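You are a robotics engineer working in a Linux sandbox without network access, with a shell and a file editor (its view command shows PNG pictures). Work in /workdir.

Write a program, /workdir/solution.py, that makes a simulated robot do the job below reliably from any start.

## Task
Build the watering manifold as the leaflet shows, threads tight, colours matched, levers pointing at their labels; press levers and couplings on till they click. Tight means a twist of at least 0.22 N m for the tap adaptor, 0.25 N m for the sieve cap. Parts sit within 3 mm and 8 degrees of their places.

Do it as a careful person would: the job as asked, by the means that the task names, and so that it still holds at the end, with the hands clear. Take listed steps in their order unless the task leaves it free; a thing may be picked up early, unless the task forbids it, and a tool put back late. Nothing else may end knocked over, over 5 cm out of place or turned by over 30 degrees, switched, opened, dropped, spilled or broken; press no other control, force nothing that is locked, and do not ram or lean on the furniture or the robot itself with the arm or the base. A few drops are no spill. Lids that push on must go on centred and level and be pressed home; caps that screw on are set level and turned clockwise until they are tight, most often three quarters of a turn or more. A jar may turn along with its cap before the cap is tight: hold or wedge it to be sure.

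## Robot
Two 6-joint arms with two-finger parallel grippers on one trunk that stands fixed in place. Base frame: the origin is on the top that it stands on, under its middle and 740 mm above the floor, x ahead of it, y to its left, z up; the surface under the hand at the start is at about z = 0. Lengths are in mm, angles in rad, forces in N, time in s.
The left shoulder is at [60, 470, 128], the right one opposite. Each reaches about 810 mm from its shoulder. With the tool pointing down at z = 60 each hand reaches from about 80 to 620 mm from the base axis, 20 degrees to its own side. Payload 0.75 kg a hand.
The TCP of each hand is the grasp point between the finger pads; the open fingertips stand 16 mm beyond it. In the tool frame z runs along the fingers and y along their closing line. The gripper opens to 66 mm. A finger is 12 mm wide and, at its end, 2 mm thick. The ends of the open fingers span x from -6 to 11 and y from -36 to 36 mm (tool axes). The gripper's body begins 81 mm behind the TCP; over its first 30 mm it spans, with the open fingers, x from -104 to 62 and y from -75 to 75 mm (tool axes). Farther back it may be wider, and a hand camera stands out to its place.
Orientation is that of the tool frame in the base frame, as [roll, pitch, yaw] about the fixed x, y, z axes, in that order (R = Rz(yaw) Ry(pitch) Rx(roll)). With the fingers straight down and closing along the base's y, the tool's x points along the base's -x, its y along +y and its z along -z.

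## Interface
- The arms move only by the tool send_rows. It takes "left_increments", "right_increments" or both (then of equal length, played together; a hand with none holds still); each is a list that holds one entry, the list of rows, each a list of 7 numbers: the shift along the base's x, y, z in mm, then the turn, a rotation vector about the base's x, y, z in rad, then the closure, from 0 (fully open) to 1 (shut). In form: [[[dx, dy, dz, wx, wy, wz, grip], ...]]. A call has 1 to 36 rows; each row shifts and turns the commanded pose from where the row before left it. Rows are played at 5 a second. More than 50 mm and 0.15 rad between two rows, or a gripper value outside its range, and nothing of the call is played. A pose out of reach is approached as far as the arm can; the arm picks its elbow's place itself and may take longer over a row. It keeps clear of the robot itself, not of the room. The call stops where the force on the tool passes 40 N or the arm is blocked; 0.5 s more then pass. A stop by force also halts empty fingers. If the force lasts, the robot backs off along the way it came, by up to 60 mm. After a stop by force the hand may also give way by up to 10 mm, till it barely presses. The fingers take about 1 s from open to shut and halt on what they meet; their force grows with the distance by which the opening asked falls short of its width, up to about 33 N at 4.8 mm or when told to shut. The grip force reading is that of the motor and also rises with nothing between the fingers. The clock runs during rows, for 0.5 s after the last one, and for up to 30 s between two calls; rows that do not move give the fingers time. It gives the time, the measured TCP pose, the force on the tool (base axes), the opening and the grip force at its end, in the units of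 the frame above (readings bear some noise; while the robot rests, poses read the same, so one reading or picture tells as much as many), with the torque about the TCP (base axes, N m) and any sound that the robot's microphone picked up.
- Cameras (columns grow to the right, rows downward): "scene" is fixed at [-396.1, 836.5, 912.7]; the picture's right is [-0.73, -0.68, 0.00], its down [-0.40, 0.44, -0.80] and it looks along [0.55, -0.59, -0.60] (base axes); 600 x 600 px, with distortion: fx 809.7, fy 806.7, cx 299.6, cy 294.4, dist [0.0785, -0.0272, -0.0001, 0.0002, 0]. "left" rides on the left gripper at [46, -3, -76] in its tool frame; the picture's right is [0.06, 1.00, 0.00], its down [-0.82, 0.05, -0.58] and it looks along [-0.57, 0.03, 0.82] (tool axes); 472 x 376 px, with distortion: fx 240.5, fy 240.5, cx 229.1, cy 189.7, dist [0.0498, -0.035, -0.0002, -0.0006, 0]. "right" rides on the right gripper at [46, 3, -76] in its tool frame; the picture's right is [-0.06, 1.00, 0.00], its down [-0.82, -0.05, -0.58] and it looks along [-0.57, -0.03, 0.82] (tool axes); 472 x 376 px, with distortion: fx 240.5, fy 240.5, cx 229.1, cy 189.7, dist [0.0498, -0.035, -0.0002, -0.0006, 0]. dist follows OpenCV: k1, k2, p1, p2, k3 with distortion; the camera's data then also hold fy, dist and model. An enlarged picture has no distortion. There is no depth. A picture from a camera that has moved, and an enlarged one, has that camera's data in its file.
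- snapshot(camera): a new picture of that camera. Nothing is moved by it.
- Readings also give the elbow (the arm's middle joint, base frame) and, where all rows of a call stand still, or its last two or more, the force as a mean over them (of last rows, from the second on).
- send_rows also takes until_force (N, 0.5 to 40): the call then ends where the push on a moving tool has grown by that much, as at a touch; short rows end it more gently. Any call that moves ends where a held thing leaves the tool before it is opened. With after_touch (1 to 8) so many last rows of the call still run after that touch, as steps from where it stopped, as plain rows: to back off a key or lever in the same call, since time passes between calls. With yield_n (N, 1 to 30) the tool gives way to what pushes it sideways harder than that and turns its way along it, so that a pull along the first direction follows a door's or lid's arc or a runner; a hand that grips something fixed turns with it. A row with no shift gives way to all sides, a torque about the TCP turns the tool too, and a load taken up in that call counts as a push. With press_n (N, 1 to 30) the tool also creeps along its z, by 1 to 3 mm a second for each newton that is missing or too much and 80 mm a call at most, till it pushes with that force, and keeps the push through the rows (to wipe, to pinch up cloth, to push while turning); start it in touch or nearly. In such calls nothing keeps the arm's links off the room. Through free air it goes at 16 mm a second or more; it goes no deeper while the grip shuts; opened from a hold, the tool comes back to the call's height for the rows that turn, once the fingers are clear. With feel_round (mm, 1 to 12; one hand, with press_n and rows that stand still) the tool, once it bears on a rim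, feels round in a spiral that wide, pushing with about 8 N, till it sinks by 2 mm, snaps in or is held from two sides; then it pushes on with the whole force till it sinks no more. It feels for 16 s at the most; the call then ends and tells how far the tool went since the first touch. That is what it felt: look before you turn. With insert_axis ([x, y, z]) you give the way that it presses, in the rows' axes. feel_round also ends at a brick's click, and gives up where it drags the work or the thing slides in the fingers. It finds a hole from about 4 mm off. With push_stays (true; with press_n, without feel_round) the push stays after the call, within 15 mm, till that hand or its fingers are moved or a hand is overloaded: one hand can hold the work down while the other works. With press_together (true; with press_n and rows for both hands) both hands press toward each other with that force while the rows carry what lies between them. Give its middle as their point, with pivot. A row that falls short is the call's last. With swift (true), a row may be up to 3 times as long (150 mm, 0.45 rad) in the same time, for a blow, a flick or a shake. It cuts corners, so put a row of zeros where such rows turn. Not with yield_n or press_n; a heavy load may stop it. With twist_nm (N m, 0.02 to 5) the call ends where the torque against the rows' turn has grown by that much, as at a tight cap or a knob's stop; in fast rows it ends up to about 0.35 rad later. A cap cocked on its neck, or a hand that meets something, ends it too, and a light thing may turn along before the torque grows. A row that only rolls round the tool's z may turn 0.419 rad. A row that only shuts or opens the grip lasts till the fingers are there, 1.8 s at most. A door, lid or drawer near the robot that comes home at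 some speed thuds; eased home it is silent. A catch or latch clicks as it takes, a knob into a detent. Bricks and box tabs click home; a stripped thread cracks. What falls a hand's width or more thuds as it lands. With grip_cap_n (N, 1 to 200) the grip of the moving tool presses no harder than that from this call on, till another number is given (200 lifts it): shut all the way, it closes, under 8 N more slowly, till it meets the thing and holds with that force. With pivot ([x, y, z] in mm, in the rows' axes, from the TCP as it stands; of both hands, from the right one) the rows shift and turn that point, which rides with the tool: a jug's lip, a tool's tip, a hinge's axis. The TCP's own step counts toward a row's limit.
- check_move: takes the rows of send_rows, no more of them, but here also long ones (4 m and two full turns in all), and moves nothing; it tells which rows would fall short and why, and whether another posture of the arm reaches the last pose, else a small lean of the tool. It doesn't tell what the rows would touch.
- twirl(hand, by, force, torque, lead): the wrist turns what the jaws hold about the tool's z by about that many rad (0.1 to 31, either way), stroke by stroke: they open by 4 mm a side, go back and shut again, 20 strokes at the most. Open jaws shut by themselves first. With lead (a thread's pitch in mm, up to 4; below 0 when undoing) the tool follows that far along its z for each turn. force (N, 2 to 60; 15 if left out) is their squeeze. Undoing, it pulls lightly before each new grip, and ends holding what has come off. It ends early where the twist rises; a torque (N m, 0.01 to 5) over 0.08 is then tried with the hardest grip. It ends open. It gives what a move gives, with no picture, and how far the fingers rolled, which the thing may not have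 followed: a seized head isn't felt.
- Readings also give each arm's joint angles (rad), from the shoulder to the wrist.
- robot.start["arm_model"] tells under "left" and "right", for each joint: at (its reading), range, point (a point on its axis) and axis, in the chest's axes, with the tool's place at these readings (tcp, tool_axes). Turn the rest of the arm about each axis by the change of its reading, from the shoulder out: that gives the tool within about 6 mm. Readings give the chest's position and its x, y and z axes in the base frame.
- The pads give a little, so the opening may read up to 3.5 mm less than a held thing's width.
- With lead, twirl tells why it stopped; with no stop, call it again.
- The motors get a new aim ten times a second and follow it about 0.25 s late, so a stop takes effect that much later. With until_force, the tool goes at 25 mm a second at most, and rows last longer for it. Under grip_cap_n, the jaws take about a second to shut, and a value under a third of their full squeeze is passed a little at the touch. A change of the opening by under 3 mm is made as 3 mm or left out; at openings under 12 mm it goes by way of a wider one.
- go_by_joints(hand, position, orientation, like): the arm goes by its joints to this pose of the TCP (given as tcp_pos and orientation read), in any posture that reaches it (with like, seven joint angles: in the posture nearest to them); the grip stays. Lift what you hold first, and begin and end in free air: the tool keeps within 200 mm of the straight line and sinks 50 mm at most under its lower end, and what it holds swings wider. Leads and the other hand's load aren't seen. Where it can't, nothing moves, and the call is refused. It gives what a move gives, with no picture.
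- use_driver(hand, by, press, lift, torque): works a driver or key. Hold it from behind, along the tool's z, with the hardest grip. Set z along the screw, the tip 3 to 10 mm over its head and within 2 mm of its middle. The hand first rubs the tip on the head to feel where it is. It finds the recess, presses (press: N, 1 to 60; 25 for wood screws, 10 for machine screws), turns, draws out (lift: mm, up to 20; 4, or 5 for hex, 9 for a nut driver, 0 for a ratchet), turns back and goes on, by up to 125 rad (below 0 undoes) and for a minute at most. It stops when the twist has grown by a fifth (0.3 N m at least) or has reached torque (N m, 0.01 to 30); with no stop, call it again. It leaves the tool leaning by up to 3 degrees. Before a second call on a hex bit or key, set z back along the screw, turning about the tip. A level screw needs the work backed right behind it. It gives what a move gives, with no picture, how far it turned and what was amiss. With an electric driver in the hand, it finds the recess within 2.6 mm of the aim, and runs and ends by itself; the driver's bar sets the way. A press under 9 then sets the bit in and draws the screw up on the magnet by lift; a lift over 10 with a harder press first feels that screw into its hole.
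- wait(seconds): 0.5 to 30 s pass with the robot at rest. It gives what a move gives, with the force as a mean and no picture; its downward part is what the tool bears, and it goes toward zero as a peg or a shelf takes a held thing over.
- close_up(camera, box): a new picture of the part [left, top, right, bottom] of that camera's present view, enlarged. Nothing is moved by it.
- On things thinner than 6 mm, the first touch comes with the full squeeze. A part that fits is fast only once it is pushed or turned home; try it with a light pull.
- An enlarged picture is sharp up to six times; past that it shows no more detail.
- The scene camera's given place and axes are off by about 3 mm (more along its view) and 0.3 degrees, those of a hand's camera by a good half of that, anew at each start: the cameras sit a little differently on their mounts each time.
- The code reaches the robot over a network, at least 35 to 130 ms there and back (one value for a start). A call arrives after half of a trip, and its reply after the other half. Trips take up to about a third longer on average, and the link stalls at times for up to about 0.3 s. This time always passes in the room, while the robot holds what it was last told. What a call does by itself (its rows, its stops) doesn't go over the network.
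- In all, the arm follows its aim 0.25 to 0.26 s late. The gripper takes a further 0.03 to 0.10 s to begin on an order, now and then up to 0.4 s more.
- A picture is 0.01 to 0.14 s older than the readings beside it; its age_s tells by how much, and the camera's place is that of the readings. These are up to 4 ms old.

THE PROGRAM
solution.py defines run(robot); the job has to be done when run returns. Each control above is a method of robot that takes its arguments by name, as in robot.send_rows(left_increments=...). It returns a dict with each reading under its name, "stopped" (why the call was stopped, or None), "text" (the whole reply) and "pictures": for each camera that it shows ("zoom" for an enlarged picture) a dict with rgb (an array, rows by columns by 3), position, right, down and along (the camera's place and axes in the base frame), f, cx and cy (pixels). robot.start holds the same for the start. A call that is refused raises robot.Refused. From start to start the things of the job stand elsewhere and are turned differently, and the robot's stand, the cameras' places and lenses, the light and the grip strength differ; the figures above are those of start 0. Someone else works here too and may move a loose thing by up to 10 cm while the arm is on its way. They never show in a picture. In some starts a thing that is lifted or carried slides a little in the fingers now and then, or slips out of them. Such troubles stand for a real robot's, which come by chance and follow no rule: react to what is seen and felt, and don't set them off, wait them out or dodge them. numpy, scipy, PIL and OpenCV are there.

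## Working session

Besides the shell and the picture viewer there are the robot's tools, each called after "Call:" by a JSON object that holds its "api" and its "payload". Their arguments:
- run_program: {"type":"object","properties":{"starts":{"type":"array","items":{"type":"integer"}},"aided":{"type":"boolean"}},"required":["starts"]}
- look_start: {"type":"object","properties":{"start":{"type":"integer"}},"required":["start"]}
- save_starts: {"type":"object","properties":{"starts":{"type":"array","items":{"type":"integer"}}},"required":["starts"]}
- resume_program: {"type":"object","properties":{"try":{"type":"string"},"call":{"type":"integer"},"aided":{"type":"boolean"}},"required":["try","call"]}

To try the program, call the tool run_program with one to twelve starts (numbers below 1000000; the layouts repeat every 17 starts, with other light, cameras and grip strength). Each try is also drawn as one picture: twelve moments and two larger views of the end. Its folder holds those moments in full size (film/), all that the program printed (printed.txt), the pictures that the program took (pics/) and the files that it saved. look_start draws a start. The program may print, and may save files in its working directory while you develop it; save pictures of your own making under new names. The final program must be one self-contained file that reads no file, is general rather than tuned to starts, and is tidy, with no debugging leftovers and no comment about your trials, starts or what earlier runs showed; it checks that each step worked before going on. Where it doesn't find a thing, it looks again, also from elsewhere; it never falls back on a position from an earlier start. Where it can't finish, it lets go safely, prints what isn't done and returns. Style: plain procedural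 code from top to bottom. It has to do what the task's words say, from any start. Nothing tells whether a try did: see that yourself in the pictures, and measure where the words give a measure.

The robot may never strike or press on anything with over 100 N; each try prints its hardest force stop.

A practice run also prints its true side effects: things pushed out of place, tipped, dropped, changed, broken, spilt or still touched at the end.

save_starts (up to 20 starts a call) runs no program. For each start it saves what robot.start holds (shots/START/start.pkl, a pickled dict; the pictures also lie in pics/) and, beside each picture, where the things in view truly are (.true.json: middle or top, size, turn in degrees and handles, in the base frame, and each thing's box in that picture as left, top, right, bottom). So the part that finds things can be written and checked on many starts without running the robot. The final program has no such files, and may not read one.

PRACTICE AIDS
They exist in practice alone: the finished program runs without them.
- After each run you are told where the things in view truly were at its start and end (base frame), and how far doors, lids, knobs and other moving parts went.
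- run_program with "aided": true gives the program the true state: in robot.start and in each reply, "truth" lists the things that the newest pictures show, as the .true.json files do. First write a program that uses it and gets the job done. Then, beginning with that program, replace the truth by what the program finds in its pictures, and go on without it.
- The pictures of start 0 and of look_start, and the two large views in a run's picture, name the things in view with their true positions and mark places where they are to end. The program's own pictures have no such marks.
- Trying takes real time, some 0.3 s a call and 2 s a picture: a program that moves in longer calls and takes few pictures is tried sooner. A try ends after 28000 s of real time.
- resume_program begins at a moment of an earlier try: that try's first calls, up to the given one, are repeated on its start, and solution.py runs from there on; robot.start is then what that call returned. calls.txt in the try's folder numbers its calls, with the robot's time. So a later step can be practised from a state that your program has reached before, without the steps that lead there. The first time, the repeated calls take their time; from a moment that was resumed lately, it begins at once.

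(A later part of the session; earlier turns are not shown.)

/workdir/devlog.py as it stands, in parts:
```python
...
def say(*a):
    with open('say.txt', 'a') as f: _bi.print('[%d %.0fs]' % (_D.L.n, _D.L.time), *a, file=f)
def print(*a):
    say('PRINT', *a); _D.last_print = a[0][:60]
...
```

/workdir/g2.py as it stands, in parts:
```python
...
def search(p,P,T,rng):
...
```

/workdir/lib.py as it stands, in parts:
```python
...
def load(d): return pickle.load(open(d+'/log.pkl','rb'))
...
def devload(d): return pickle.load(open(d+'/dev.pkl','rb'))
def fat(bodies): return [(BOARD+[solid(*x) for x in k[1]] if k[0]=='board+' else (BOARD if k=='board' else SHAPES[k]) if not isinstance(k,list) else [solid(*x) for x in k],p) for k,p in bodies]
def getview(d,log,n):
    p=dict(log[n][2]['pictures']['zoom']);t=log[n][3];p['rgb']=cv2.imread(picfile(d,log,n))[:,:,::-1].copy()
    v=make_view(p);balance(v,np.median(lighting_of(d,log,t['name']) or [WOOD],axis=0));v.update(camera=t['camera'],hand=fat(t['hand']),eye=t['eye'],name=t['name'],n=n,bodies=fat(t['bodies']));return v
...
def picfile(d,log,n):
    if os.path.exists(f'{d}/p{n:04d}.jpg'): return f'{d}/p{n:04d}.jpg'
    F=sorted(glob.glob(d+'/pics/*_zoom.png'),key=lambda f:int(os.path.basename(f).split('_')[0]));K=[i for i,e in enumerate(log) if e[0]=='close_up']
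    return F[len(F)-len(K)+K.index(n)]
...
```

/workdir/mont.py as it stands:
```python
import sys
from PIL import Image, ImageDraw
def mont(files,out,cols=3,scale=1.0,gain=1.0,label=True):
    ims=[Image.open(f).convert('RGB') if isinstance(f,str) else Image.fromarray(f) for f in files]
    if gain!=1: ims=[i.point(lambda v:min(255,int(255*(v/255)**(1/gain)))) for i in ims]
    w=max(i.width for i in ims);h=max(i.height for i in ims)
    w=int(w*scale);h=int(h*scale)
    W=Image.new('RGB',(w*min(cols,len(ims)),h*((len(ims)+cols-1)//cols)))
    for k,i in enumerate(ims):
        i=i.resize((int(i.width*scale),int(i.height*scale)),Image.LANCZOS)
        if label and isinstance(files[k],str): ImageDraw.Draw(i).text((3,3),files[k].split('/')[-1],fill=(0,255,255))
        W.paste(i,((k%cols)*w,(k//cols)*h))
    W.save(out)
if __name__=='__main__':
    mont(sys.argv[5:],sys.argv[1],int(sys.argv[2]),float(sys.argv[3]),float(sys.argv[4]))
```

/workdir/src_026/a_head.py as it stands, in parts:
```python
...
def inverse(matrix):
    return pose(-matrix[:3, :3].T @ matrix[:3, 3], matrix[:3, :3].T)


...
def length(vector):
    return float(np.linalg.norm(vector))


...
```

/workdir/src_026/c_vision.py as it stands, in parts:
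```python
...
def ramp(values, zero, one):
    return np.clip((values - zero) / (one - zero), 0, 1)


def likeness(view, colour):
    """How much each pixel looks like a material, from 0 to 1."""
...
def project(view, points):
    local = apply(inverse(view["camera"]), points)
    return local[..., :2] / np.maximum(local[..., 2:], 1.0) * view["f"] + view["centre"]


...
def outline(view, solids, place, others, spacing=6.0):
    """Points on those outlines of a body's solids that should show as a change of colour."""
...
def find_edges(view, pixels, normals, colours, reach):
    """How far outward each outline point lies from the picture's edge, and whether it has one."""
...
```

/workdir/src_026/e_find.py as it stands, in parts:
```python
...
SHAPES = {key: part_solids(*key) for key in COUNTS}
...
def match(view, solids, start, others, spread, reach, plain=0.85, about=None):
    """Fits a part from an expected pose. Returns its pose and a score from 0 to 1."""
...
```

View /workdir/v/m1.png

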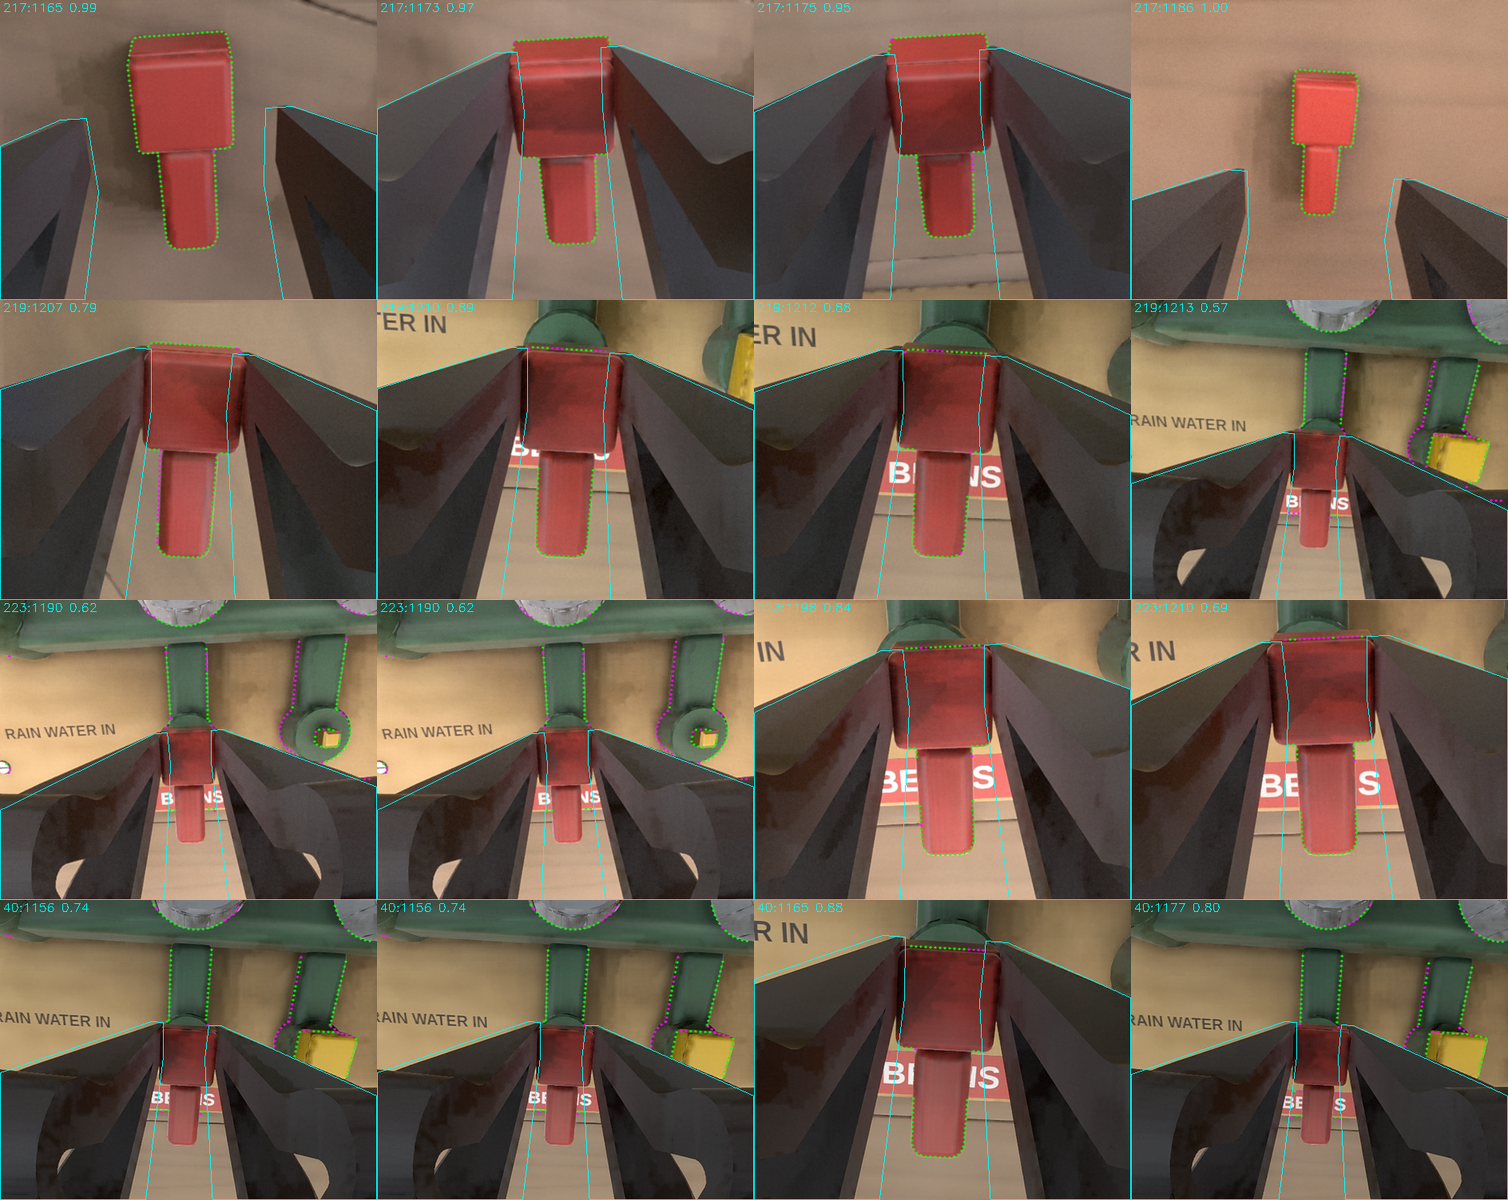

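```bash
cd /workdir; export OMP_NUM_THREADS=1; cat > c7.py <<'EOF'
import glob,sys,re,collections
T=collections.defaultdict(list)
for run in sys.argv[1:]:
  for f in sorted(glob.glob(f'runs/{run}_start*/say.txt')):
    name=None;n=0;prev=''
    for l in open(f):
        if '=====' in l or 'The manifold' in l:
            if name and n: T[name].append(n)
            m=re.search(r'===== (\w+)(?: of the (\w+))?',l)
            name=m and (m[1]+(' '+m[2] if m[1] in('lever','coupling') else ''));n=0
        if ' sink ' in l and 'sight_seat ' in prev: n+=1
        prev=l
for k,v in T.items(): print(k,len(v),sorted(collections.Counter(v).items()))
EOF
python3 c7.py 022 023 026
cat > c8.py <<'EOF'
from lib import *
import sys
# share that the first in-hand estimate of a grip keeps in the later looks of that grip
for run in sys.argv[1:]:
  for d in sorted(glob.glob(f'runs/{run}_start*')):
    D=devload(d); log=load(d);by={}
    for f in D['fits']:
        sp=list(np.round(f['spread'],3))
        if sp==[1.5,1.5,1.5,0.01,0.015,0.01]: by.setdefault(f['n'],{})['t']=f
    picks=[int(l[1:].split()[0]) for l in open(d+'/say.txt') if '] pick ' in l]
    grip=None;row=[]
    for n,e in sorted(by.items()):
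        v=getview(d,log,n);S=fat([(e['t']['key'],0)])[0][0];O=fat(e['t']['others']);tool=v['hand'][0][1]
        g=max(p for p in picks if p<n)
        if g!=grip:
            if row: print(*row,flush=True)
            grip=g;ref=inverse(tool)@e['t']['place'];row=[d[5:],n,*e['t']['key']]
        P,N,C,_=outline(v,S,tool@ref,O)
        off,ok=find_edges(v,project(v,P),N,C,2.)
        m=(inverse(tool)@e['t']['place']-ref)[:3,3]
        row.append('| %.2f/%.2f %.1f'%((ok&(abs(off)<1.5)).mean(),e['t']['share'],length(m)))
    print(*row)
EOF
(python3 c8.py 026 > v/c8_026.txt 2>&1 &  python3 c8.py 023 > v/c8_023.txt 2>&1; wait); grep -h lever v/c8_026.txt v/c8_023.txt | cut -c1-170
```

```text
sieve 26 [(1, 26)]
cap 37 [(1, 21), (13, 16)]
valve 94 [(1, 92), (2, 1), (3, 1)]
adaptor 97 [(1, 92), (2, 4), (3, 1)]
lever red 26 [(1, 17), (2, 4), (3, 1), (4, 1), (6, 1), (9, 1), (13, 1)]
lever yellow 24 [(1, 16), (2, 8)]
lever blue 30 [(1, 19), (2, 2), (3, 1), (4, 2), (7, 1), (13, 5)]
lever orange 41 [(1, 18), (2, 2), (3, 1), (4, 1), (13, 19)]
coupling yellow 23 [(1, 23)]
coupling red 21 [(1, 19), (2, 1), (3, 1)]
coupling blue 21 [(1, 21)]
coupling orange 20 [(1, 19), (2, 1)]
026_start204 1157 lever red | 0.98/0.98 0.0 | 0.27/0.78 1.4 | 0.09/0.58 1.7 | 0.10/0.61 1.9 | 0.10/0.62 1.9 | 0.01/0.59 1.7 | 0.05/0.80 3.5 | 0.04/0.83 3.5 | 0.04/0.82 3.
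026_start204 1320 lever red | 0.97/0.97 0.0 | 0.11/0.76 1.5 | 0.09/0.49 1.5 | 0.16/0.91 1.8
026_start204 1377 lever yellow | 0.99/0.99 0.0 | 0.78/0.96 0.4 | 0.58/0.94 0.3
026_start204 1421 lever blue | 0.72/0.72 0.0 | 0.02/0.98 1.3 | 0.02/0.95 1.0 | 0.05/0.94 0.9
026_start204 1471 lever orange | 1.00/1.00 0.0 | 0.88/0.95 0.6 | 0.94/0.94 0.6
026_start206 1174 lever red | 0.94/0.95 0.0 | 0.58/0.74 2.5 | 0.36/0.79 1.6
026_start206 1219 lever yellow | 0.88/0.88 0.0 | 0.62/0.91 1.2
026_start206 1240 lever yellow | 0.96/0.96 0.0 | 0.39/0.96 1.0 | 0.43/0.82 1.2
026_start206 1283 lever blue | 1.00/1.00 0.0 | 0.27/0.92 0.9 | 0.37/0.97 1.0
026_start206 1323 lever orange | 0.90/0.90 0.0 | 0.17/0.94 0.6 | 0.54/0.90 0.5 | 0.35/0.97 0.7
026_start207 1040 lever red | 0.91/0.91 0.0 | 0.35/0.92 0.8 | 0.20/0.85 0.5
026_start207 1084 lever yellow | 0.98/0.98 0.0 | 0.04/0.94 1.2 | 0.17/0.95 1.3
026_start207 1129 lever blue | 0.99/0.98 0.0 | 0.52/0.64 1.6
026_start207 1152 lever blue | 0.99/0.97 0.0 | 0.50/0.99 1.2 | 0.21/0.99 0.9 | 0.12/0.92 0.8 | 0.32/0.99 0.6
026_start207 1215 lever orange | 0.96/0.97 0.0 | 0.41/0.97 0.7 | 0.38/0.93 0.8
026_start208 1142 lever red | 0.91/0.90 0.0 | 0.03/0.77 1.8 | 0.01/0.83 1.2
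026_start208 1184 lever yellow | 0.92/0.94 0.0 | 0.34/1.00 1.1 | 0.14/0.90 1.3 | 0.00/0.78 1.4
026_start208 1236 lever blue | 0.93/0.94 0.0 | 0.58/0.94 0.8
026_start208 1259 lever blue | 0.94/0.94 0.0 | 0.01/0.73 2.7 | 0.03/0.65 3.0 | 0.02/0.68 1.4 | 0.02/0.98 1.4 | 0.02/0.70 3.2
026_start208 1330 lever orange | 0.98/0.98 0.0 | 0.66/0.94 0.4 | 0.65/0.94 0.4
026_start212 1065 lever blue | 0.96/0.96 0.0 | 0.03/0.94 1.8 | 0.57/0.88 1.3
026_start212 1110 lever yellow | 0.96/0.96 0.0 | 0.17/0.83 1.7 | 0.03/0.86 1.5 | 0.11/0.77 1.6
026_start212 1168 lever orange | 0.99/0.99 0.0 | 0.54/0.98 0.5 | 0.69/0.98 0.3
026_start212 1209 lever red | 0.80/0.81 0.0 | 0.20/0.75 0.9
026_start212 1232 lever red | 1.00/1.00 0.0 | 0.31/0.99 0.7 | 0.73/0.93 0.7
026_start217 1028 lever blue | 0.94/0.94 0.0 | 0.56/0.92 1.6 | 0.61/0.95 1.7
026_start217 1075 lever yellow | 0.92/0.92 0.0 | 0.14/0.93 1.3 | 0.20/0.88 2.3 | 0.06/0.86 1.2
026_start217 1129 lever orange | 0.84/0.86 0.0 | 0.39/0.85 1.0 | 0.45/0.88 1.1
026_start217 1173 lever red | 0.97/0.97 0.0 | 0.12/0.62 1.4
026_start217 1197 lever red | 0.93/0.93 0.0 | 0.04/0.65 1.5 | 0.00/0.55 2.0
026_start219 1026 lever blue | 0.98/0.98 0.0 | 0.60/0.96 0.3 | 0.84/0.93 0.3 | 0.79/0.91 0.3
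026_start219 1077 lever yellow | 0.95/0.94 0.0 | 0.36/0.94 1.0 | 0.40/0.90 1.0 | 0.38/0.94 1.1
026_start219 1134 lever orange | 1.00/1.00 0.0 | 0.90/0.89 0.5 | 0.91/0.89 0.4
026_start219 1185 lever red | 0.98/0.97 0.0 | 0.98/0.99 0.3
026_start219 1207 lever red | 0.76/0.79 0.0 | 0.40/0.89 2.3 | 0.07/0.46 1.0
026_start220 1025 lever yellow | 0.99/0.99 0.0 | 0.24/0.95 0.6 | 0.22/0.96 0.7
026_start220 1067 lever red | 0.95/0.95 0.0 | 0.16/0.92 2.0 | 0.03/0.90 1.6
026_start220 1114 lever blue | 0.99/0.99 0.0 | 0.05/0.99 1.8 | 0.23/0.95 1.8
026_start220 1157 lever orange | 1.00/1.00 0.0 | 0.04/0.96 0.9 | 0.14/0.95 1.2
026_start223 1185 lever red | 0.94/0.95 0.0 | 0.13/0.75 3.0 | 0.10/0.69 3.2 | 0.18/0.63 1.8 | 0.30/0.69 5.2 | 0.37/0.70 4.2 | 0.19/0.91 4.9 | 0.18/0.84 4.3 | 0.22/0.79 4.
026_start223 1315 lever yellow | 0.94/0.94 0.0 | 0.05/0.89 1.2
026_start223 1335 lever yellow | 0.99/0.99 0.0 | 0.30/0.99 1.3 | 0.12/0.96 1.3
026_start223 1378 lever blue | 0.98/0.98 0.0 | 0.06/0.96 0.9 | 0.58/0.94 0.9
026_start223 1417 lever orange | 0.81/0.81 0.0 | 0.19/0.91 1.1 | 0.25/0.92 0.7
023_start35 1084 lever red | 0.98/0.98 0.0 | 0.84/0.91 0.7 | 0.97/0.97 0.5
023_start35 1129 lever yellow | 0.98/0.96 0.0 | 0.62/0.95 0.8 | 0.81/0.89 0.6
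023_start35 1169 lever blue | 0.82/0.82 0.0 | 0.24/0.90 0.5 | 0.75/0.89 0.3 | 0.94/0.80 0.3 | 0.43/0.81 0.6 | 0.39/0.81 0.6
023_start35 1241 lever orange | 0.99/0.99 0.0 | 0.92/0.92 0.2 | 0.46/0.92 0.2
023_start39 1038 lever blue | 0.92/0.91 0.0 | 0.24/0.94 1.2
023_start39 1059 lever blue | 0.96/0.96 0.0 | 0.29/0.76 1.3 | 0.30/0.88 1.0
023_start39 1108 lever yellow | 0.90/0.90 0.0 | 0.65/0.97 0.5 | 0.45/0.96 0.5
023_start39 1151 lever orange | 0.99/0.99 0.0 | 0.44/0.96 1.4 | 0.49/0.99 1.0
023_start39 1197 lever red | 0.84/0.84 0.0 | 0.38/0.93 0.8
023_start39 1221 lever red | 0.95/0.96 0.0 | 0.04/0.87 0.7 | 0.20/0.73 2.7 | 0.16/0.67 1.1
023_start40 1020 lever blue | 0.99/1.00 0.0 | 0.08/0.99 0.8 | 0.17/0.99 0.5
023_start40 1064 lever orange | 0.99/0.99 0.0 | 0.21/1.00 1.4 | 0.25/0.97 1.2
023_start40 1109 lever yellow | 0.96/0.97 0.0 | 0.60/0.99 0.5 | 0.39/0.86 0.6
023_start40 1151 lever red | 0.97/0.97 0.0 | 0.02/0.83 2.5 | 0.02/0.90 3.2 | 0.02/0.53 1.1 | 0.00/0.73 3.6 | 0.02/0.72 3.9
023_start41 1524 lever blue | 0.95/0.95 0.0 | 0.39/0.95 1.5 | 0.40/0.71 1.3
023_start41 1570 lever orange | 0.92/0.90 0.0 | 0.24/0.84 1.5 | 0.14/0.87 1.4
023_start41 1610 lever yellow | 0.84/0.84 0.0 | 0.08/0.79 1.0 | 0.04/0.78 0.9 | 0.20/0.82 0.7
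023_start41 1660 lever red | 0.95/0.95 0.0 | 0.30/1.00 1.0
023_start41 1683 lever red | 0.99/0.99 0.0 | 0.41/0.95 0.7 | 0.65/0.93 0.9
023_start43 1141 lever red | 0.95/0.95 0.0 | 0.26/0.87 2.1 | 0.22/0.86 2.5
023_start43 1185 lever yellow | 0.96/0.97 0.0 | 0.79/0.95 0.7
023_start43 1204 lever yellow | 0.97/0.97 0.0 | 0.49/0.96 0.8 | 0.31/0.96 0.7
023_start43 1244 lever blue | 0.98/0.98 0.0 | 0.37/0.91 0.7 | 0.24/0.88 1.2
023_start43 1287 lever orange | 0.98/0.98 0.0 | 0.25/0.96 0.4
023_start43 1308 lever orange | 0.96/0.95 0.0 | 0.09/0.97 0.9 | 0.10/0.88 0.9
023_start44 1103 lever yellow | 0.99/1.00 0.0 | 0.04/0.99 1.2 | 0.23/0.96 1.3
023_start44 1148 lever red | 0.95/0.95 0.0 | 0.18/0.88 1.0 | 0.20/0.69 1.5
023_start44 1192 lever blue | 0.97/0.97 0.0 | 0.13/0.89 2.1 | 0.35/0.91 2.0
023_start44 1233 lever orange | 1.00/1.00 0.0 | 0.36/0.95 0.7 | 0.50/0.95 0.7 | 0.80/0.94 0.9 | 0.69/0.95 0.6
023_start45 1065 lever blue | 0.97/0.97 0.0 | 0.91/0.96 1.0
023_start45 1088 lever blue | 1.00/1.00 0.0 | 0.55/0.99 2.0 | 0.41/1.00 1.7
023_start45 1132 lever yellow | 0.92/0.92 0.0 | 0.00/0.96 1.7 | 0.00/0.99 2.0
023_start45 1177 lever orange | 0.99/0.99 0.0 | 0.56/0.95 0.6 | 0.98/0.94 0.3 | 0.95/0.93 0.2
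023_start45 1229 lever red | 0.98/0.98 0.0 | 0.09/0.98 0.7
023_start45 1248 lever red | 1.00/1.00 0.0 | 0.05/1.00 0.7 | 0.51/0.96 0.7
023_start46 1041 lever blue | 1.00/1.00 0.0 | 0.53/0.90 1.2 | 0.31/0.79 1.5
023_start46 1087 lever yellow | 0.96/0.96 0.0 | 0.07/0.88 1.0 | 0.06/0.89 0.8 | 0.07/0.91 1.1
023_start46 1145 lever orange | 1.00/0.99 0.0
023_start46 1169 lever orange | 0.91/0.89 0.0 | 0.31/0.87 0.6 | 0.56/0.80 0.3
023_start46 1213 lever red | 0.94/0.94 0.0 | 0.42/0.78 0.8 | 0.45/0.69 0.9 | 0.39/0.77 0.6
023_start48 978 lever orange | 1.00/1.00 0.0 | 0.19/0.93 0.9 | 0.23/0.91 0.8
023_start48 1023 lever blue | 0.94/0.96 0.0 | 0.96/0.97 0.6
023_start48 1046 lever blue | 0.95/0.95 0.0 | 0.31/0.87 0.6 | 0.31/0.76 0.4
023_start48 1091 lever yellow | 1.00/1.00 0.0 | 0.97/0.94 0.8
023_start48 1112 lever yellow | 1.00/1.00 0.0 | 0.66/0.95 1.2 | 0.96/0.94 0.4
023_start48 1151 lever red | 0.64/0.63 0.0 | 0.53/0.96 1.2
023_start48 1173 lever red | 0.78/0.79 0.0 | 0.65/0.84 0.6 | 0.43/0.70 1.1
```

```bash
cd /workdir; export OMP_NUM_THREADS=1; python3 c7.py 023 026; python3 - <<'EOF'
from lib import *
ims=[]
for d,n in [('026_start204',1161),('026_start204',1197),('026_start204',1324),('026_start219',1212),('026_start223',1198),('023_start40',1165),('026_start217',1201),('026_start208',1261)]:
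    d='runs/'+d;log=load(d);D=devload(d)
    while log[n][0]!='close_up': n-=1
    v=getview(d,log,n);col=[f for f in D['fits'] if f['n']==n][0]['key'][1]
    x=228
    print(d,n,col)
    for y in range(28,92,6): print('  ',y,v['rgb'][y,x].astype(int),'l %.2f w %.2f c %.2f hue %.0f str %.2f like %.2f'%(v['light'][y,x],v['warm'][y,x],v['cool'][y,x],np.degrees(np.arctan2(v['cool'][y,x],v['warm'][y,x])),np.hypot(v['cool'][y,x],v['warm'][y,x]),likeness(v,col)[y,x]))
    ims.append(v['rgb'].astype(np.uint8)[:130,120:340]);ims.append(np.repeat((likeness(v,col)*255).astype(np.uint8)[:130,120:340,None],3,2))
mont(ims,'v/m1.png',4,1.6,1.3)
EOF
```

```text
sieve 18 [(1, 18)]
cap 18 [(1, 18)]
valve 72 [(1, 70), (2, 1), (3, 1)]
adaptor 72 [(1, 69), (2, 2), (3, 1)]
lever red 19 [(1, 13), (2, 3), (4, 1), (9, 1), (13, 1)]
lever yellow 18 [(1, 12), (2, 6)]
lever blue 18 [(1, 13), (2, 2), (3, 1), (4, 2)]
lever orange 18 [(1, 15), (2, 2), (3, 1)]
coupling red 18 [(1, 16), (2, 1), (3, 1)]
coupling yellow 18 [(1, 18)]
coupling blue 18 [(1, 18)]
coupling orange 18 [(1, 17), (2, 1)]
runs/026_start204 1161 red
   28 [36 43 34] l 0.28 w -0.12 c -0.22 hue -118 str 0.25 like 0.00
   34 [27 41 18] l 0.23 w -0.28 c -0.61 hue -115 str 0.67 like 0.00
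   40 [28 46 15] l 0.21 w -0.45 c -1.02 hue -114 str 1.11 like 0.00
   46 [46 39 21] l 0.26 w 0.17 c -0.59 hue -74 str 0.62 like 0.00
   52 [55 34 20] l 0.27 w 0.48 c -0.48 hue -44 str 0.68 like 0.00
   58 [56 31 18] l 0.26 w 0.57 c -0.45 hue -38 str 0.73 like 0.00
   64 [52 31 18] l 0.26 w 0.54 c -0.47 hue -41 str 0.72 like 0.00
   70 [74 28 21] l 0.30 w 0.94 c -0.26 hue -15 str 0.98 like 1.00
   76 [90 45 36] l 0.37 w 0.77 c -0.25 hue -18 str 0.81 like 1.00
   82 [92 28 23] l 0.35 w 1.11 c -0.20 hue -10 str 1.13 like 1.00
   88 [78 24 23] l 0.32 w 1.04 c -0.15 hue -8 str 1.05 like 1.00
runs/026_start204 1197 red
   28 [50 64 52] l 0.40 w -0.22 c -0.23 hue -134 str 0.32 like 0.00
   34 [46 59 50] l 0.38 w -0.21 c -0.22 hue -133 str 0.30 like 0.00
   40 [38 47 37] l 0.31 w -0.16 c -0.24 hue -124 str 0.28 like 0.00
   46 [45 38 25] l 0.25 w 0.23 c -0.38 hue -59 str 0.44 like 0.00
   52 [49 27 16] l 0.24 w 0.49 c -0.45 hue -43 str 0.67 like 0.00
   58 [50 32 18] l 0.24 w 0.49 c -0.51 hue -46 str 0.70 like 0.00
   64 [53 29 19] l 0.25 w 0.54 c -0.44 hue -39 str 0.70 like 0.00
   70 [68 24 19] l 0.26 w 0.96 c -0.24 hue -14 str 0.99 like 1.00
   76 [79 38 28] l 0.34 w 0.73 c -0.32 hue -23 str 0.80 like 1.00
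   82 [81 24 18] l 0.30 w 1.12 c -0.30 hue -15 str 1.16 like 1.00
   88 [83 28 21] l 0.33 w 1.05 c -0.21 hue -11 str 1.07 like 1.00
runs/026_start204 1324 red
   28 [36 44 36] l 0.30 w -0.18 c -0.21 hue -131 str 0.28 like 0.00
   34 [30 39 32] l 0.26 w -0.20 c -0.25 hue -129 str 0.31 like 0.00
   40 [22 37 13] l 0.18 w -0.43 c -1.02 hue -113 str 1.11 like 0.00
   46 [19 32  5] l 0.16 w -0.46 c -1.29 hue -110 str 1.37 like 0.00
   52 [40 22 12] l 0.20 w 0.52 c -0.59 hue -49 str 0.78 like 0.00
   58 [47 21 12] l 0.22 w 0.75 c -0.49 hue -33 str 0.89 like 0.00
   64 [49 23 14] l 0.22 w 0.73 c -0.51 hue -35 str 0.89 like 0.00
   70 [48 20  9] l 0.22 w 0.79 c -0.58 hue -36 str 0.98 like 0.00
   76 [68 17 14] l 0.26 w 1.17 c -0.31 hue -15 str 1.21 like 1.00
   82 [64 31 19] l 0.31 w 0.73 c -0.38 hue -27 str 0.82 like 0.74
   88 [82 24 21] l 0.32 w 1.14 c -0.19 hue -9 str 1.16 like 1.00
runs/026_start219 1212 red
   28 [45 59 49] l 0.45 w -0.21 c -0.18 hue -140 str 0.28 like 0.00
   34 [28 42 30] l 0.32 w -0.34 c -0.28 hue -140 str 0.44 like 0.00
   40 [44 71 52] l 0.49 w -0.40 c -0.31 hue -143 str 0.51 like 0.00
   46 [48 75 56] l 0.50 w -0.39 c -0.29 hue -143 str 0.49 like 0.00
   52 [43 71 51] l 0.49 w -0.38 c -0.30 hue -142 str 0.49 like 0.00
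   58 [53 47 30] l 0.39 w 0.17 c -0.38 hue -66 str 0.42 like 0.00
   64 [41 18  9] l 0.31 w 0.58 c -0.30 hue -27 str 0.66 like 0.72
   70 [101  28  23] l 0.45 w 1.18 c -0.19 hue -9 str 1.20 like 1.00
   76 [92 28 23] l 0.43 w 1.12 c -0.17 hue -8 str 1.13 like 1.00
   82 [80 26 20] l 0.38 w 1.10 c -0.17 hue -9 str 1.11 like 1.00
   88 [78 26 20] l 0.36 w 1.10 c -0.24 hue -12 str 1.13 like 1.00
runs/026_start223 1198 red
   28 [33 49 35] l 0.28 w -0.38 c -0.31 hue -140 str 0.49 like 0.00
   34 [54 70 55] l 0.40 w -0.28 c -0.25 hue -139 str 0.38 like 0.00
   40 [49 68 51] l 0.40 w -0.30 c -0.27 hue -139 str 0.41 like 0.00
   46 [51 67 52] l 0.39 w -0.26 c -0.26 hue -136 str 0.37 like 0.00
   52 [56 45 28] l 0.30 w 0.20 c -0.44 hue -65 str 0.48 like 0.00
   58 [84 37 26] l 0.34 w 0.75 c -0.30 hue -22 str 0.80 like 1.00
   64 [96 30 24] l 0.35 w 1.00 c -0.22 hue -12 str 1.03 like 1.00
   70 [108  32  27] l 0.39 w 1.10 c -0.18 hue -9 str 1.11 like 1.00
   76 [119  35  31] l 0.42 w 1.15 c -0.13 hue -6 str 1.16 like 1.00
   82 [115  34  27] l 0.40 w 1.13 c -0.16 hue -8 str 1.15 like 1.00
   88 [115  35  30] l 0.41 w 1.12 c -0.13 hue -7 str 1.13 like 1.00
runs/023_start40 1165 red
   28 [30 49 36] l 0.34 w -0.41 c -0.30 hue -144 str 0.51 like 0.00
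   34 [42 63 49] l 0.47 w -0.34 c -0.25 hue -143 str 0.42 like 0.00
   40 [43 63 49] l 0.47 w -0.34 c -0.26 hue -142 str 0.43 like 0.00
   46 [42 62 48] l 0.46 w -0.33 c -0.26 hue -142 str 0.42 like 0.00
   52 [37 34 23] l 0.32 w 0.07 c -0.35 hue -78 str 0.36 like 0.00
   58 [54 37 29] l 0.34 w 0.46 c -0.26 hue -30 str 0.53 like 0.15
   64 [62 26 21] l 0.36 w 0.80 c -0.17 hue -12 str 0.82 like 1.00
   70 [66 19 17] l 0.32 w 1.16 c -0.15 hue -7 str 1.17 like 1.00
   76 [66 17 14] l 0.32 w 1.23 c -0.17 hue -8 str 1.24 like 1.00
   82 [66 20 17] l 0.33 w 1.11 c -0.14 hue -7 str 1.12 like 1.00
   88 [65 20 19] l 0.33 w 1.09 c -0.10 hue -5 str 1.10 like 1.00
runs/026_start217 1201 red
   28 [45 60 45] l 0.43 w -0.32 c -0.26 hue -141 str 0.42 like 0.00
   34 [48 60 48] l 0.42 w -0.31 c -0.22 hue -144 str 0.38 like 0.00
   40 [41 52 39] l 0.37 w -0.27 c -0.25 hue -137 str 0.37 like 0.00
   46 [24 28  6] l 0.19 w -0.15 c -1.01 hue -99 str 1.03 like 0.00
   52 [37 14  6] l 0.20 w 0.66 c -0.50 hue -37 str 0.83 like 0.00
   58 [40 16  8] l 0.20 w 0.71 c -0.51 hue -35 str 0.88 like 0.00
   64 [47 20 12] l 0.21 w 0.79 c -0.49 hue -32 str 0.93 like 0.15
   70 [64 20 14] l 0.28 w 0.98 c -0.32 hue -18 str 1.03 like 1.00
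   76 [70 18 12] l 0.30 w 1.09 c -0.31 hue -16 str 1.13 like 1.00
   82 [43  7  5] l 0.20 w 1.13 c -0.35 hue -17 str 1.19 like 1.00
   88 [66 18 13] l 0.29 w 1.12 c -0.22 hue -11 str 1.14 like 1.00
runs/026_start208 1261 blue
   28 [38 61 44] l 0.46 w -0.41 c -0.28 hue -145 str 0.50 like 0.00
   34 [37 52 42] l 0.40 w -0.34 c -0.22 hue -147 str 0.41 like 0.00
   40 [13 27 12] l 0.17 w -0.58 c -0.71 hue -129 str 0.92 like 0.00
   46 [58 46 12] l 0.39 w 0.23 c -1.13 hue -78 str 1.16 like 0.00
   52 [36 39 34] l 0.34 w -0.03 c -0.16 hue -99 str 0.16 like 0.00
   58 [41 49 60] l 0.44 w -0.17 c 0.21 hue 129 str 0.27 like 1.00
   64 [28 33 47] l 0.39 w -0.16 c 0.33 hue 116 str 0.37 like 1.00
   70 [28 42 72] l 0.45 w -0.39 c 0.51 hue 127 str 0.64 like 1.00
   76 [19 38 69] l 0.42 w -0.54 c 0.60 hue 132 str 0.80 like 1.00
   82 [22 40 74] l 0.42 w -0.58 c 0.59 hue 135 str 0.83 like 1.00
   88 [20 40 71] l 0.42 w -0.61 c 0.59 hue 136 str 0.84 like 1.00
```

View /workdir/v/m1.png

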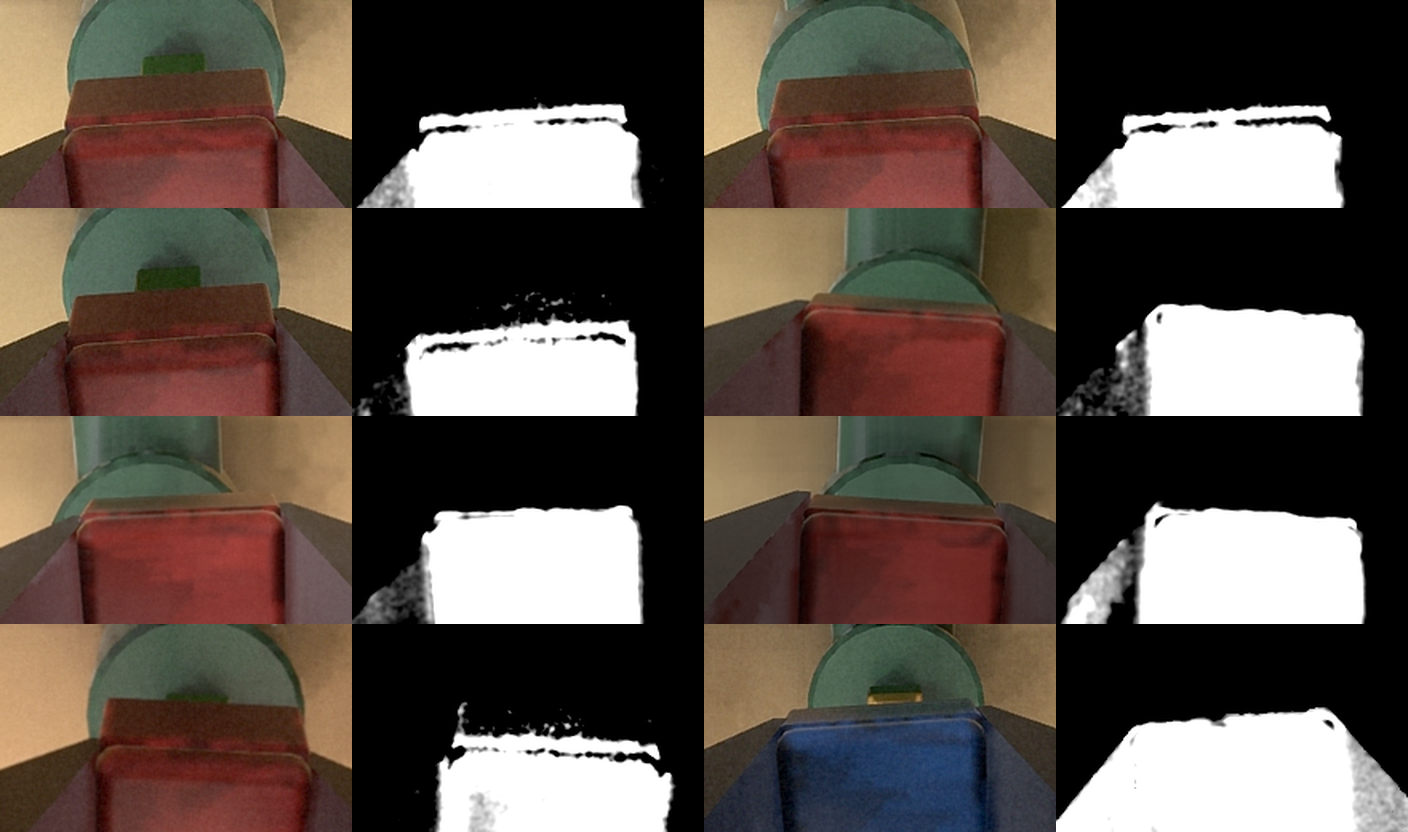

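```bash
cd /workdir; export OMP_NUM_THREADS=1; cat > c9.py <<'EOF'
from lib import *
import sys
def look(v,S,start,O,about):
    place, score = match(v, S, start, O, [1.5, 1.5, 1.5, 0.01, 0.015, 0.01], 12, 0.3, about)
    w=''
    if score < 0.65:
        slid, s2 = match(v, S, start, O, [5, 1.5, 5, 0.02, 0.2, 0.02], 50, 0.3, about)
        if s2 > max(score + 0.15, 0.55): place,score,w=slid,s2,'W'
    return place,score,w
E={0:[],1:[]}
for d in sorted(glob.glob(f'runs/{sys.argv[1]}_start*')):
    D=devload(d); log=load(d);by={}
    for f in D['fits']:
        if list(np.round(f['spread'],3))==[1.5,1.5,1.5,0.01,0.015,0.01] and f['key'][1]=='red': by.setdefault(f['n'],f)
    picks=[int(l[1:].split()[0]) for l in open(d+'/say.txt') if '] pick ' in l]
    G={}
    for n,f in by.items(): G.setdefault(max(p for p in picks if p<n),[]).append(f)
    for g,F in G.items():
        for mode in (0,1):
            row=[];gripped=None
            for f in F[:7]:
                v=getview(d,log,f['n']);S=SHAPES[f['key']];O=fat(f['others']);tool=v['hand'][0][1]
                if gripped is None: gripped=inverse(tool)@f['start'];ref=None
                if mode: v['maps']['red']=np.maximum(likeness(v,'red'),ramp(v['warm'],0.0,0.25)*ramp(v['light'],0.5,0.38)).astype(np.float32)
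                p,s,w=look(v,S,tool@gripped,O,f['about']);h=inverse(tool)@p
                if w: gripped=h
                if ref is None: ref=h
                m=(inverse(ref)@h)[:3,3];row.append('%.2f%s %.1f,%.1f'%(s,w,m[0],m[1]))
                if f is not F[0] and f['key'][0]=='lever': E[mode].append([*m[:2],s])
            print(d[5:],g,F[0]['key'][0][:3],mode,' | '.join(row),flush=True)
for m in E: print(m,np.mean(E[m],0),np.sqrt(np.mean(np.square(E[m]),0)))
EOF
(python3 c9.py 026 > v/c9_026.txt 2>&1 &  python3 c9.py 023 > v/c9_023.txt 2>&1; wait); grep -hv cou v/c9_026.txt v/c9_023.txt | cut -c1-170; grep -h cou v/c9_026.txt | cut -c1-170 | head -40
```

```text
026_start204 1155 lev 0 0.98 0.0,0.0 | 0.78 0.3,1.3 | 0.58 -0.9,1.1 | 0.61 -1.0,1.2 | 0.62 -1.0,1.3 | 0.76W -2.9,1.3 | 0.80 -3.1,1.2
026_start204 1155 lev 1 0.98 0.0,0.0 | 0.88 0.3,1.3 | 0.90 0.3,1.1 | 0.85 0.2,1.3 | 0.89 0.7,1.4 | 0.97 0.2,1.1 | 0.87 -0.1,1.2
026_start204 1318 lev 0 0.97 0.0,0.0 | 0.76 0.1,1.3 | 0.69W -1.9,1.1 | 0.91 -0.4,1.1
026_start204 1318 lev 1 0.97 0.0,0.0 | 0.80 0.1,1.3 | 0.80 -0.0,1.2 | 0.90 0.7,1.2
026_start206 1172 lev 0 0.95 0.0,0.0 | 0.80 0.2,-0.2 | 0.79 1.3,-0.3
026_start206 1172 lev 1 0.95 0.0,0.0 | 0.80 1.4,-0.1 | 0.79 1.3,-0.3
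026_start207 1038 lev 0 0.91 0.0,0.0 | 0.92 0.1,-0.8 | 0.85 0.2,-0.3
026_start207 1038 lev 1 0.91 0.0,0.0 | 0.92 0.1,-0.8 | 0.90 0.2,-0.4
026_start208 1140 lev 0 0.90 0.0,0.0 | 0.77 -1.1,-1.4 | 0.83 -0.8,-1.0
026_start208 1140 lev 1 0.90 0.0,0.0 | 0.92 -0.9,-1.3 | 0.95 -0.8,-1.0
026_start212 1207 lev 0 0.81 0.0,0.0 | 0.66 0.9,0.1
026_start212 1207 lev 1 0.81 0.0,0.0 | 0.53 0.5,-0.0
026_start212 1230 lev 0 1.00 0.0,0.0 | 0.99 -0.6,-0.3 | 0.93 -0.6,0.1
026_start212 1230 lev 1 1.00 0.0,0.0 | 0.99 -0.6,-0.3 | 0.93 -0.6,0.1
026_start217 1171 lev 0 0.97 0.0,0.0 | 0.95W 0.8,0.2
026_start217 1171 lev 1 0.97 0.0,0.0 | 0.95W 0.8,0.2
026_start217 1195 lev 0 0.93 0.0,0.0 | 0.65 0.8,1.2 | 0.55 1.1,1.6
026_start217 1195 lev 1 0.93 0.0,0.0 | 0.72 0.9,1.2 | 0.78 1.1,1.6
026_start219 1183 lev 0 0.97 0.0,0.0 | 0.99 0.1,0.2
026_start219 1183 lev 1 0.97 0.0,0.0 | 0.99 0.1,0.2
026_start219 1205 lev 0 0.79 0.0,0.0 | 0.89 -1.3,-0.3 | 0.88W -1.8,-0.5
026_start219 1205 lev 1 0.81 0.0,0.0 | 0.90 -0.1,-0.3 | 0.86 0.3,-0.6
026_start220 1065 lev 0 0.95 0.0,0.0 | 0.92 -0.3,1.9 | 0.90 -0.4,1.5
026_start220 1065 lev 1 0.95 0.0,0.0 | 0.92 -0.3,1.9 | 0.93 -0.4,1.5
026_start223 1183 lev 0 0.95 0.0,0.0 | 0.75 -1.6,1.3 | 0.69 -1.9,1.7 | 0.84W -2.7,1.4 | 0.69 -2.5,1.3 | 0.70 -2.0,0.9 | 0.91 -2.5,1.1
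026_start223 1183 lev 1 0.95 0.0,0.0 | 0.79 -0.0,1.3 | 0.88 -0.1,1.7 | 0.89 -0.2,1.6 | 0.83 -0.3,1.4 | 0.88 0.0,1.0 | 0.86 -0.4,1.2
0 [-0.797  0.636  0.792] [1.447 1.086 0.801]
1 [0.14  0.657 0.866] [0.582 1.112 0.871]
023_start35 1082 lev 0 0.98 0.0,0.0 | 0.93 0.3,-0.0 | 0.97 0.2,-0.2
023_start35 1082 lev 1 0.98 0.0,0.0 | 0.93 0.3,-0.0 | 0.97 0.2,-0.2
023_start39 1195 lev 0 0.84 0.0,0.0 | 0.93 0.1,-0.7
023_start39 1195 lev 1 0.84 0.0,0.0 | 0.93 0.1,-0.7
023_start39 1219 lev 0 0.96 0.0,0.0 | 0.88 -0.5,0.5 | 0.89 -2.3,0.2 | 0.66 -1.0,0.3
023_start39 1219 lev 1 0.96 0.0,0.0 | 0.88 -0.5,0.5 | 0.98 -0.7,0.3 | 0.98 -0.8,0.4
023_start40 1149 lev 0 0.97 0.0,0.0 | 0.83 -1.8,-1.1 | 0.90 -2.4,-0.9 | 0.88W -2.9,-0.9 | 0.72 -2.4,-1.2 | 0.74 -2.3,-1.2
023_start40 1149 lev 1 0.97 0.0,0.0 | 0.98 -0.6,-1.0 | 0.80 -0.8,-0.7 | 0.82 -0.8,-0.6 | 0.93 -0.7,-1.0 | 0.91 -0.5,-1.0
023_start41 1658 lev 0 0.94 0.0,0.0 | 1.00 0.0,0.9
023_start41 1658 lev 1 0.94 0.0,0.0 | 1.00 0.0,0.9
023_start41 1681 lev 0 0.99 0.0,0.0 | 0.95 0.5,0.3 | 0.93 0.2,-0.1
023_start41 1681 lev 1 0.99 0.0,0.0 | 0.95 0.5,0.3 | 0.93 0.2,-0.1
023_start43 1139 lev 0 0.95 0.0,0.0 | 0.87 -0.3,-0.3 | 0.86 -0.5,-0.5
023_start43 1139 lev 1 0.95 0.0,0.0 | 0.87 -0.3,-0.3 | 0.75 0.0,-0.5
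023_start44 1146 lev 0 0.95 0.0,0.0 | 0.88 0.0,0.9 | 0.76 -0.2,0.7
023_start44 1146 lev 1 0.95 0.0,0.0 | 0.93 0.0,0.9 | 0.97 0.2,0.7
023_start45 1227 lev 0 0.98 0.0,0.0 | 0.98 0.1,-0.0
023_start45 1227 lev 1 0.98 0.0,0.0 | 0.98 0.1,-0.0
023_start45 1246 lev 0 1.00 0.0,0.0 | 1.00 -0.5,0.4 | 0.96 -0.6,0.2
023_start45 1246 lev 1 1.00 0.0,0.0 | 1.00 -0.5,0.4 | 0.96 -0.6,0.2
023_start46 1211 lev 0 0.94 0.0,0.0 | 0.78 -0.1,-0.6 | 0.69 -0.5,-0.4 | 0.77 -0.1,-0.4
023_start46 1211 lev 1 0.94 0.0,0.0 | 0.78 -0.1,-0.6 | 0.83 -0.4,-0.4 | 0.76 0.0,-0.5
023_start48 1149 lev 0 0.64 0.0,0.0 | 0.96 0.1,1.0
023_start48 1149 lev 1 0.64 0.0,0.0 | 0.93 0.1,1.0
023_start48 1171 lev 0 0.79 0.0,0.0 | 0.84 -0.3,0.2 | 0.73 -0.1,-0.1
023_start48 1171 lev 1 0.79 0.0,0.0 | 0.84 -0.3,0.2 | 1.00 -0.1,-0.1
0 [-0.637 -0.118  0.862] [1.165 0.636 0.867]
1 [-0.219 -0.084  0.911] [0.439 0.6   0.914]
026_start204 1515 cou 0 0.87 0.0,0.0 | 0.88 0.3,0.7
026_start204 1515 cou 1 0.87 0.0,0.0 | 0.88 0.3,0.7
026_start204 1539 cou 0 0.92 0.0,0.0 | 0.77 1.7,-0.9
026_start204 1539 cou 1 0.89 0.0,0.0 | 0.76 1.7,-0.9
026_start204 1563 cou 0 0.83 0.0,0.0 | 0.73 -0.1,0.1 | 0.72 -0.2,0.2
026_start204 1563 cou 1 0.83 0.0,0.0 | 0.73 -0.1,0.1 | 0.72 -0.2,0.2
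026_start206 1370 cou 0 0.92 0.0,0.0 | 0.74 0.7,-0.5
026_start206 1370 cou 1 0.93 0.0,0.0 | 0.65 0.8,-0.5
026_start206 1390 cou 0 0.85 0.0,0.0 | 0.83 -0.5,-0.4 | 0.77 -0.4,-0.2
026_start206 1390 cou 1 0.85 0.0,0.0 | 0.83 -0.5,-0.4 | 0.77 -0.4,-0.2
026_start207 1254 cou 0 0.97 0.0,0.0 | 0.95 1.0,0.8
026_start207 1254 cou 1 0.97 0.0,0.0 | 0.95 1.0,0.8
026_start207 1274 cou 0 0.82 0.0,0.0 | 0.78 0.0,-0.5
026_start207 1274 cou 1 0.89 0.0,0.0 | 0.67 0.0,-0.4
026_start207 1299 cou 0 0.89 0.0,0.0 | 0.81 0.2,-0.1 | 0.81 0.1,0.2
026_start207 1299 cou 1 0.89 0.0,0.0 | 0.81 0.2,-0.1 | 0.81 0.1,0.2
026_start208 1368 cou 0 0.97 0.0,0.0 | 0.65 0.7,0.4
026_start208 1368 cou 1 0.92 0.0,0.0 | 0.72 0.7,0.4
026_start208 1391 cou 0 0.84 0.0,0.0 | 0.80 -0.1,-0.4 | 0.74 0.4,0.1
026_start208 1391 cou 1 0.84 0.0,0.0 | 0.83 -0.1,-0.4 | 0.76 0.3,0.1
026_start212 1482 cou 0 0.96 0.0,0.0 | 0.95 0.2,0.1
026_start212 1482 cou 1 0.94 0.0,0.0 | 0.95 0.2,0.1
026_start212 1502 cou 0 0.84 0.0,0.0 | 0.66 -0.8,-0.2
026_start212 1502 cou 1 0.89 0.0,0.0 | 0.58 -0.8,-0.2
026_start212 1524 cou 0 0.83 0.0,0.0 | 0.75 -0.2,-0.0 | 0.83 0.1,0.1
026_start212 1524 cou 1 0.83 0.0,0.0 | 0.77 -0.2,-0.0 | 0.84 0.1,0.1
026_start217 1505 cou 0 0.04 0.0,0.0
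026_start217 1505 cou 1 0.08 0.0,0.0
026_start217 1525 cou 0 0.89 0.0,0.0 | 0.74 1.5,0.5
026_start217 1525 cou 1 0.84 0.0,0.0 | 0.70 1.4,0.5
026_start217 1547 cou 0 0.88 0.0,0.0 | 0.82 -0.5,0.0 | 0.85 -0.1,-0.1
026_start217 1547 cou 1 0.88 0.0,0.0 | 0.82 -0.5,0.0 | 0.86 -0.1,-0.1
026_start219 1482 cou 0 0.79 0.0,0.0 | 0.91 -0.7,0.6
026_start219 1482 cou 1 0.80 0.0,0.0 | 0.93 -0.8,0.6
026_start219 1500 cou 0 0.89 0.0,0.0 | 0.65 0.3,-0.3
026_start219 1500 cou 1 0.89 0.0,0.0 | 0.58 0.3,-0.3
026_start219 1521 cou 0 0.81 0.0,0.0 | 0.80 0.2,0.2 | 0.77 -0.2,-0.1
026_start219 1521 cou 1 0.81 0.0,0.0 | 0.80 0.2,0.2 | 0.77 -0.2,-0.1
026_start220 1280 cou 0 0.83 0.0,0.0 | 0.73 0.7,1.0
026_start220 1280 cou 1 0.86 0.0,0.0 | 0.71 0.5,1.4
```

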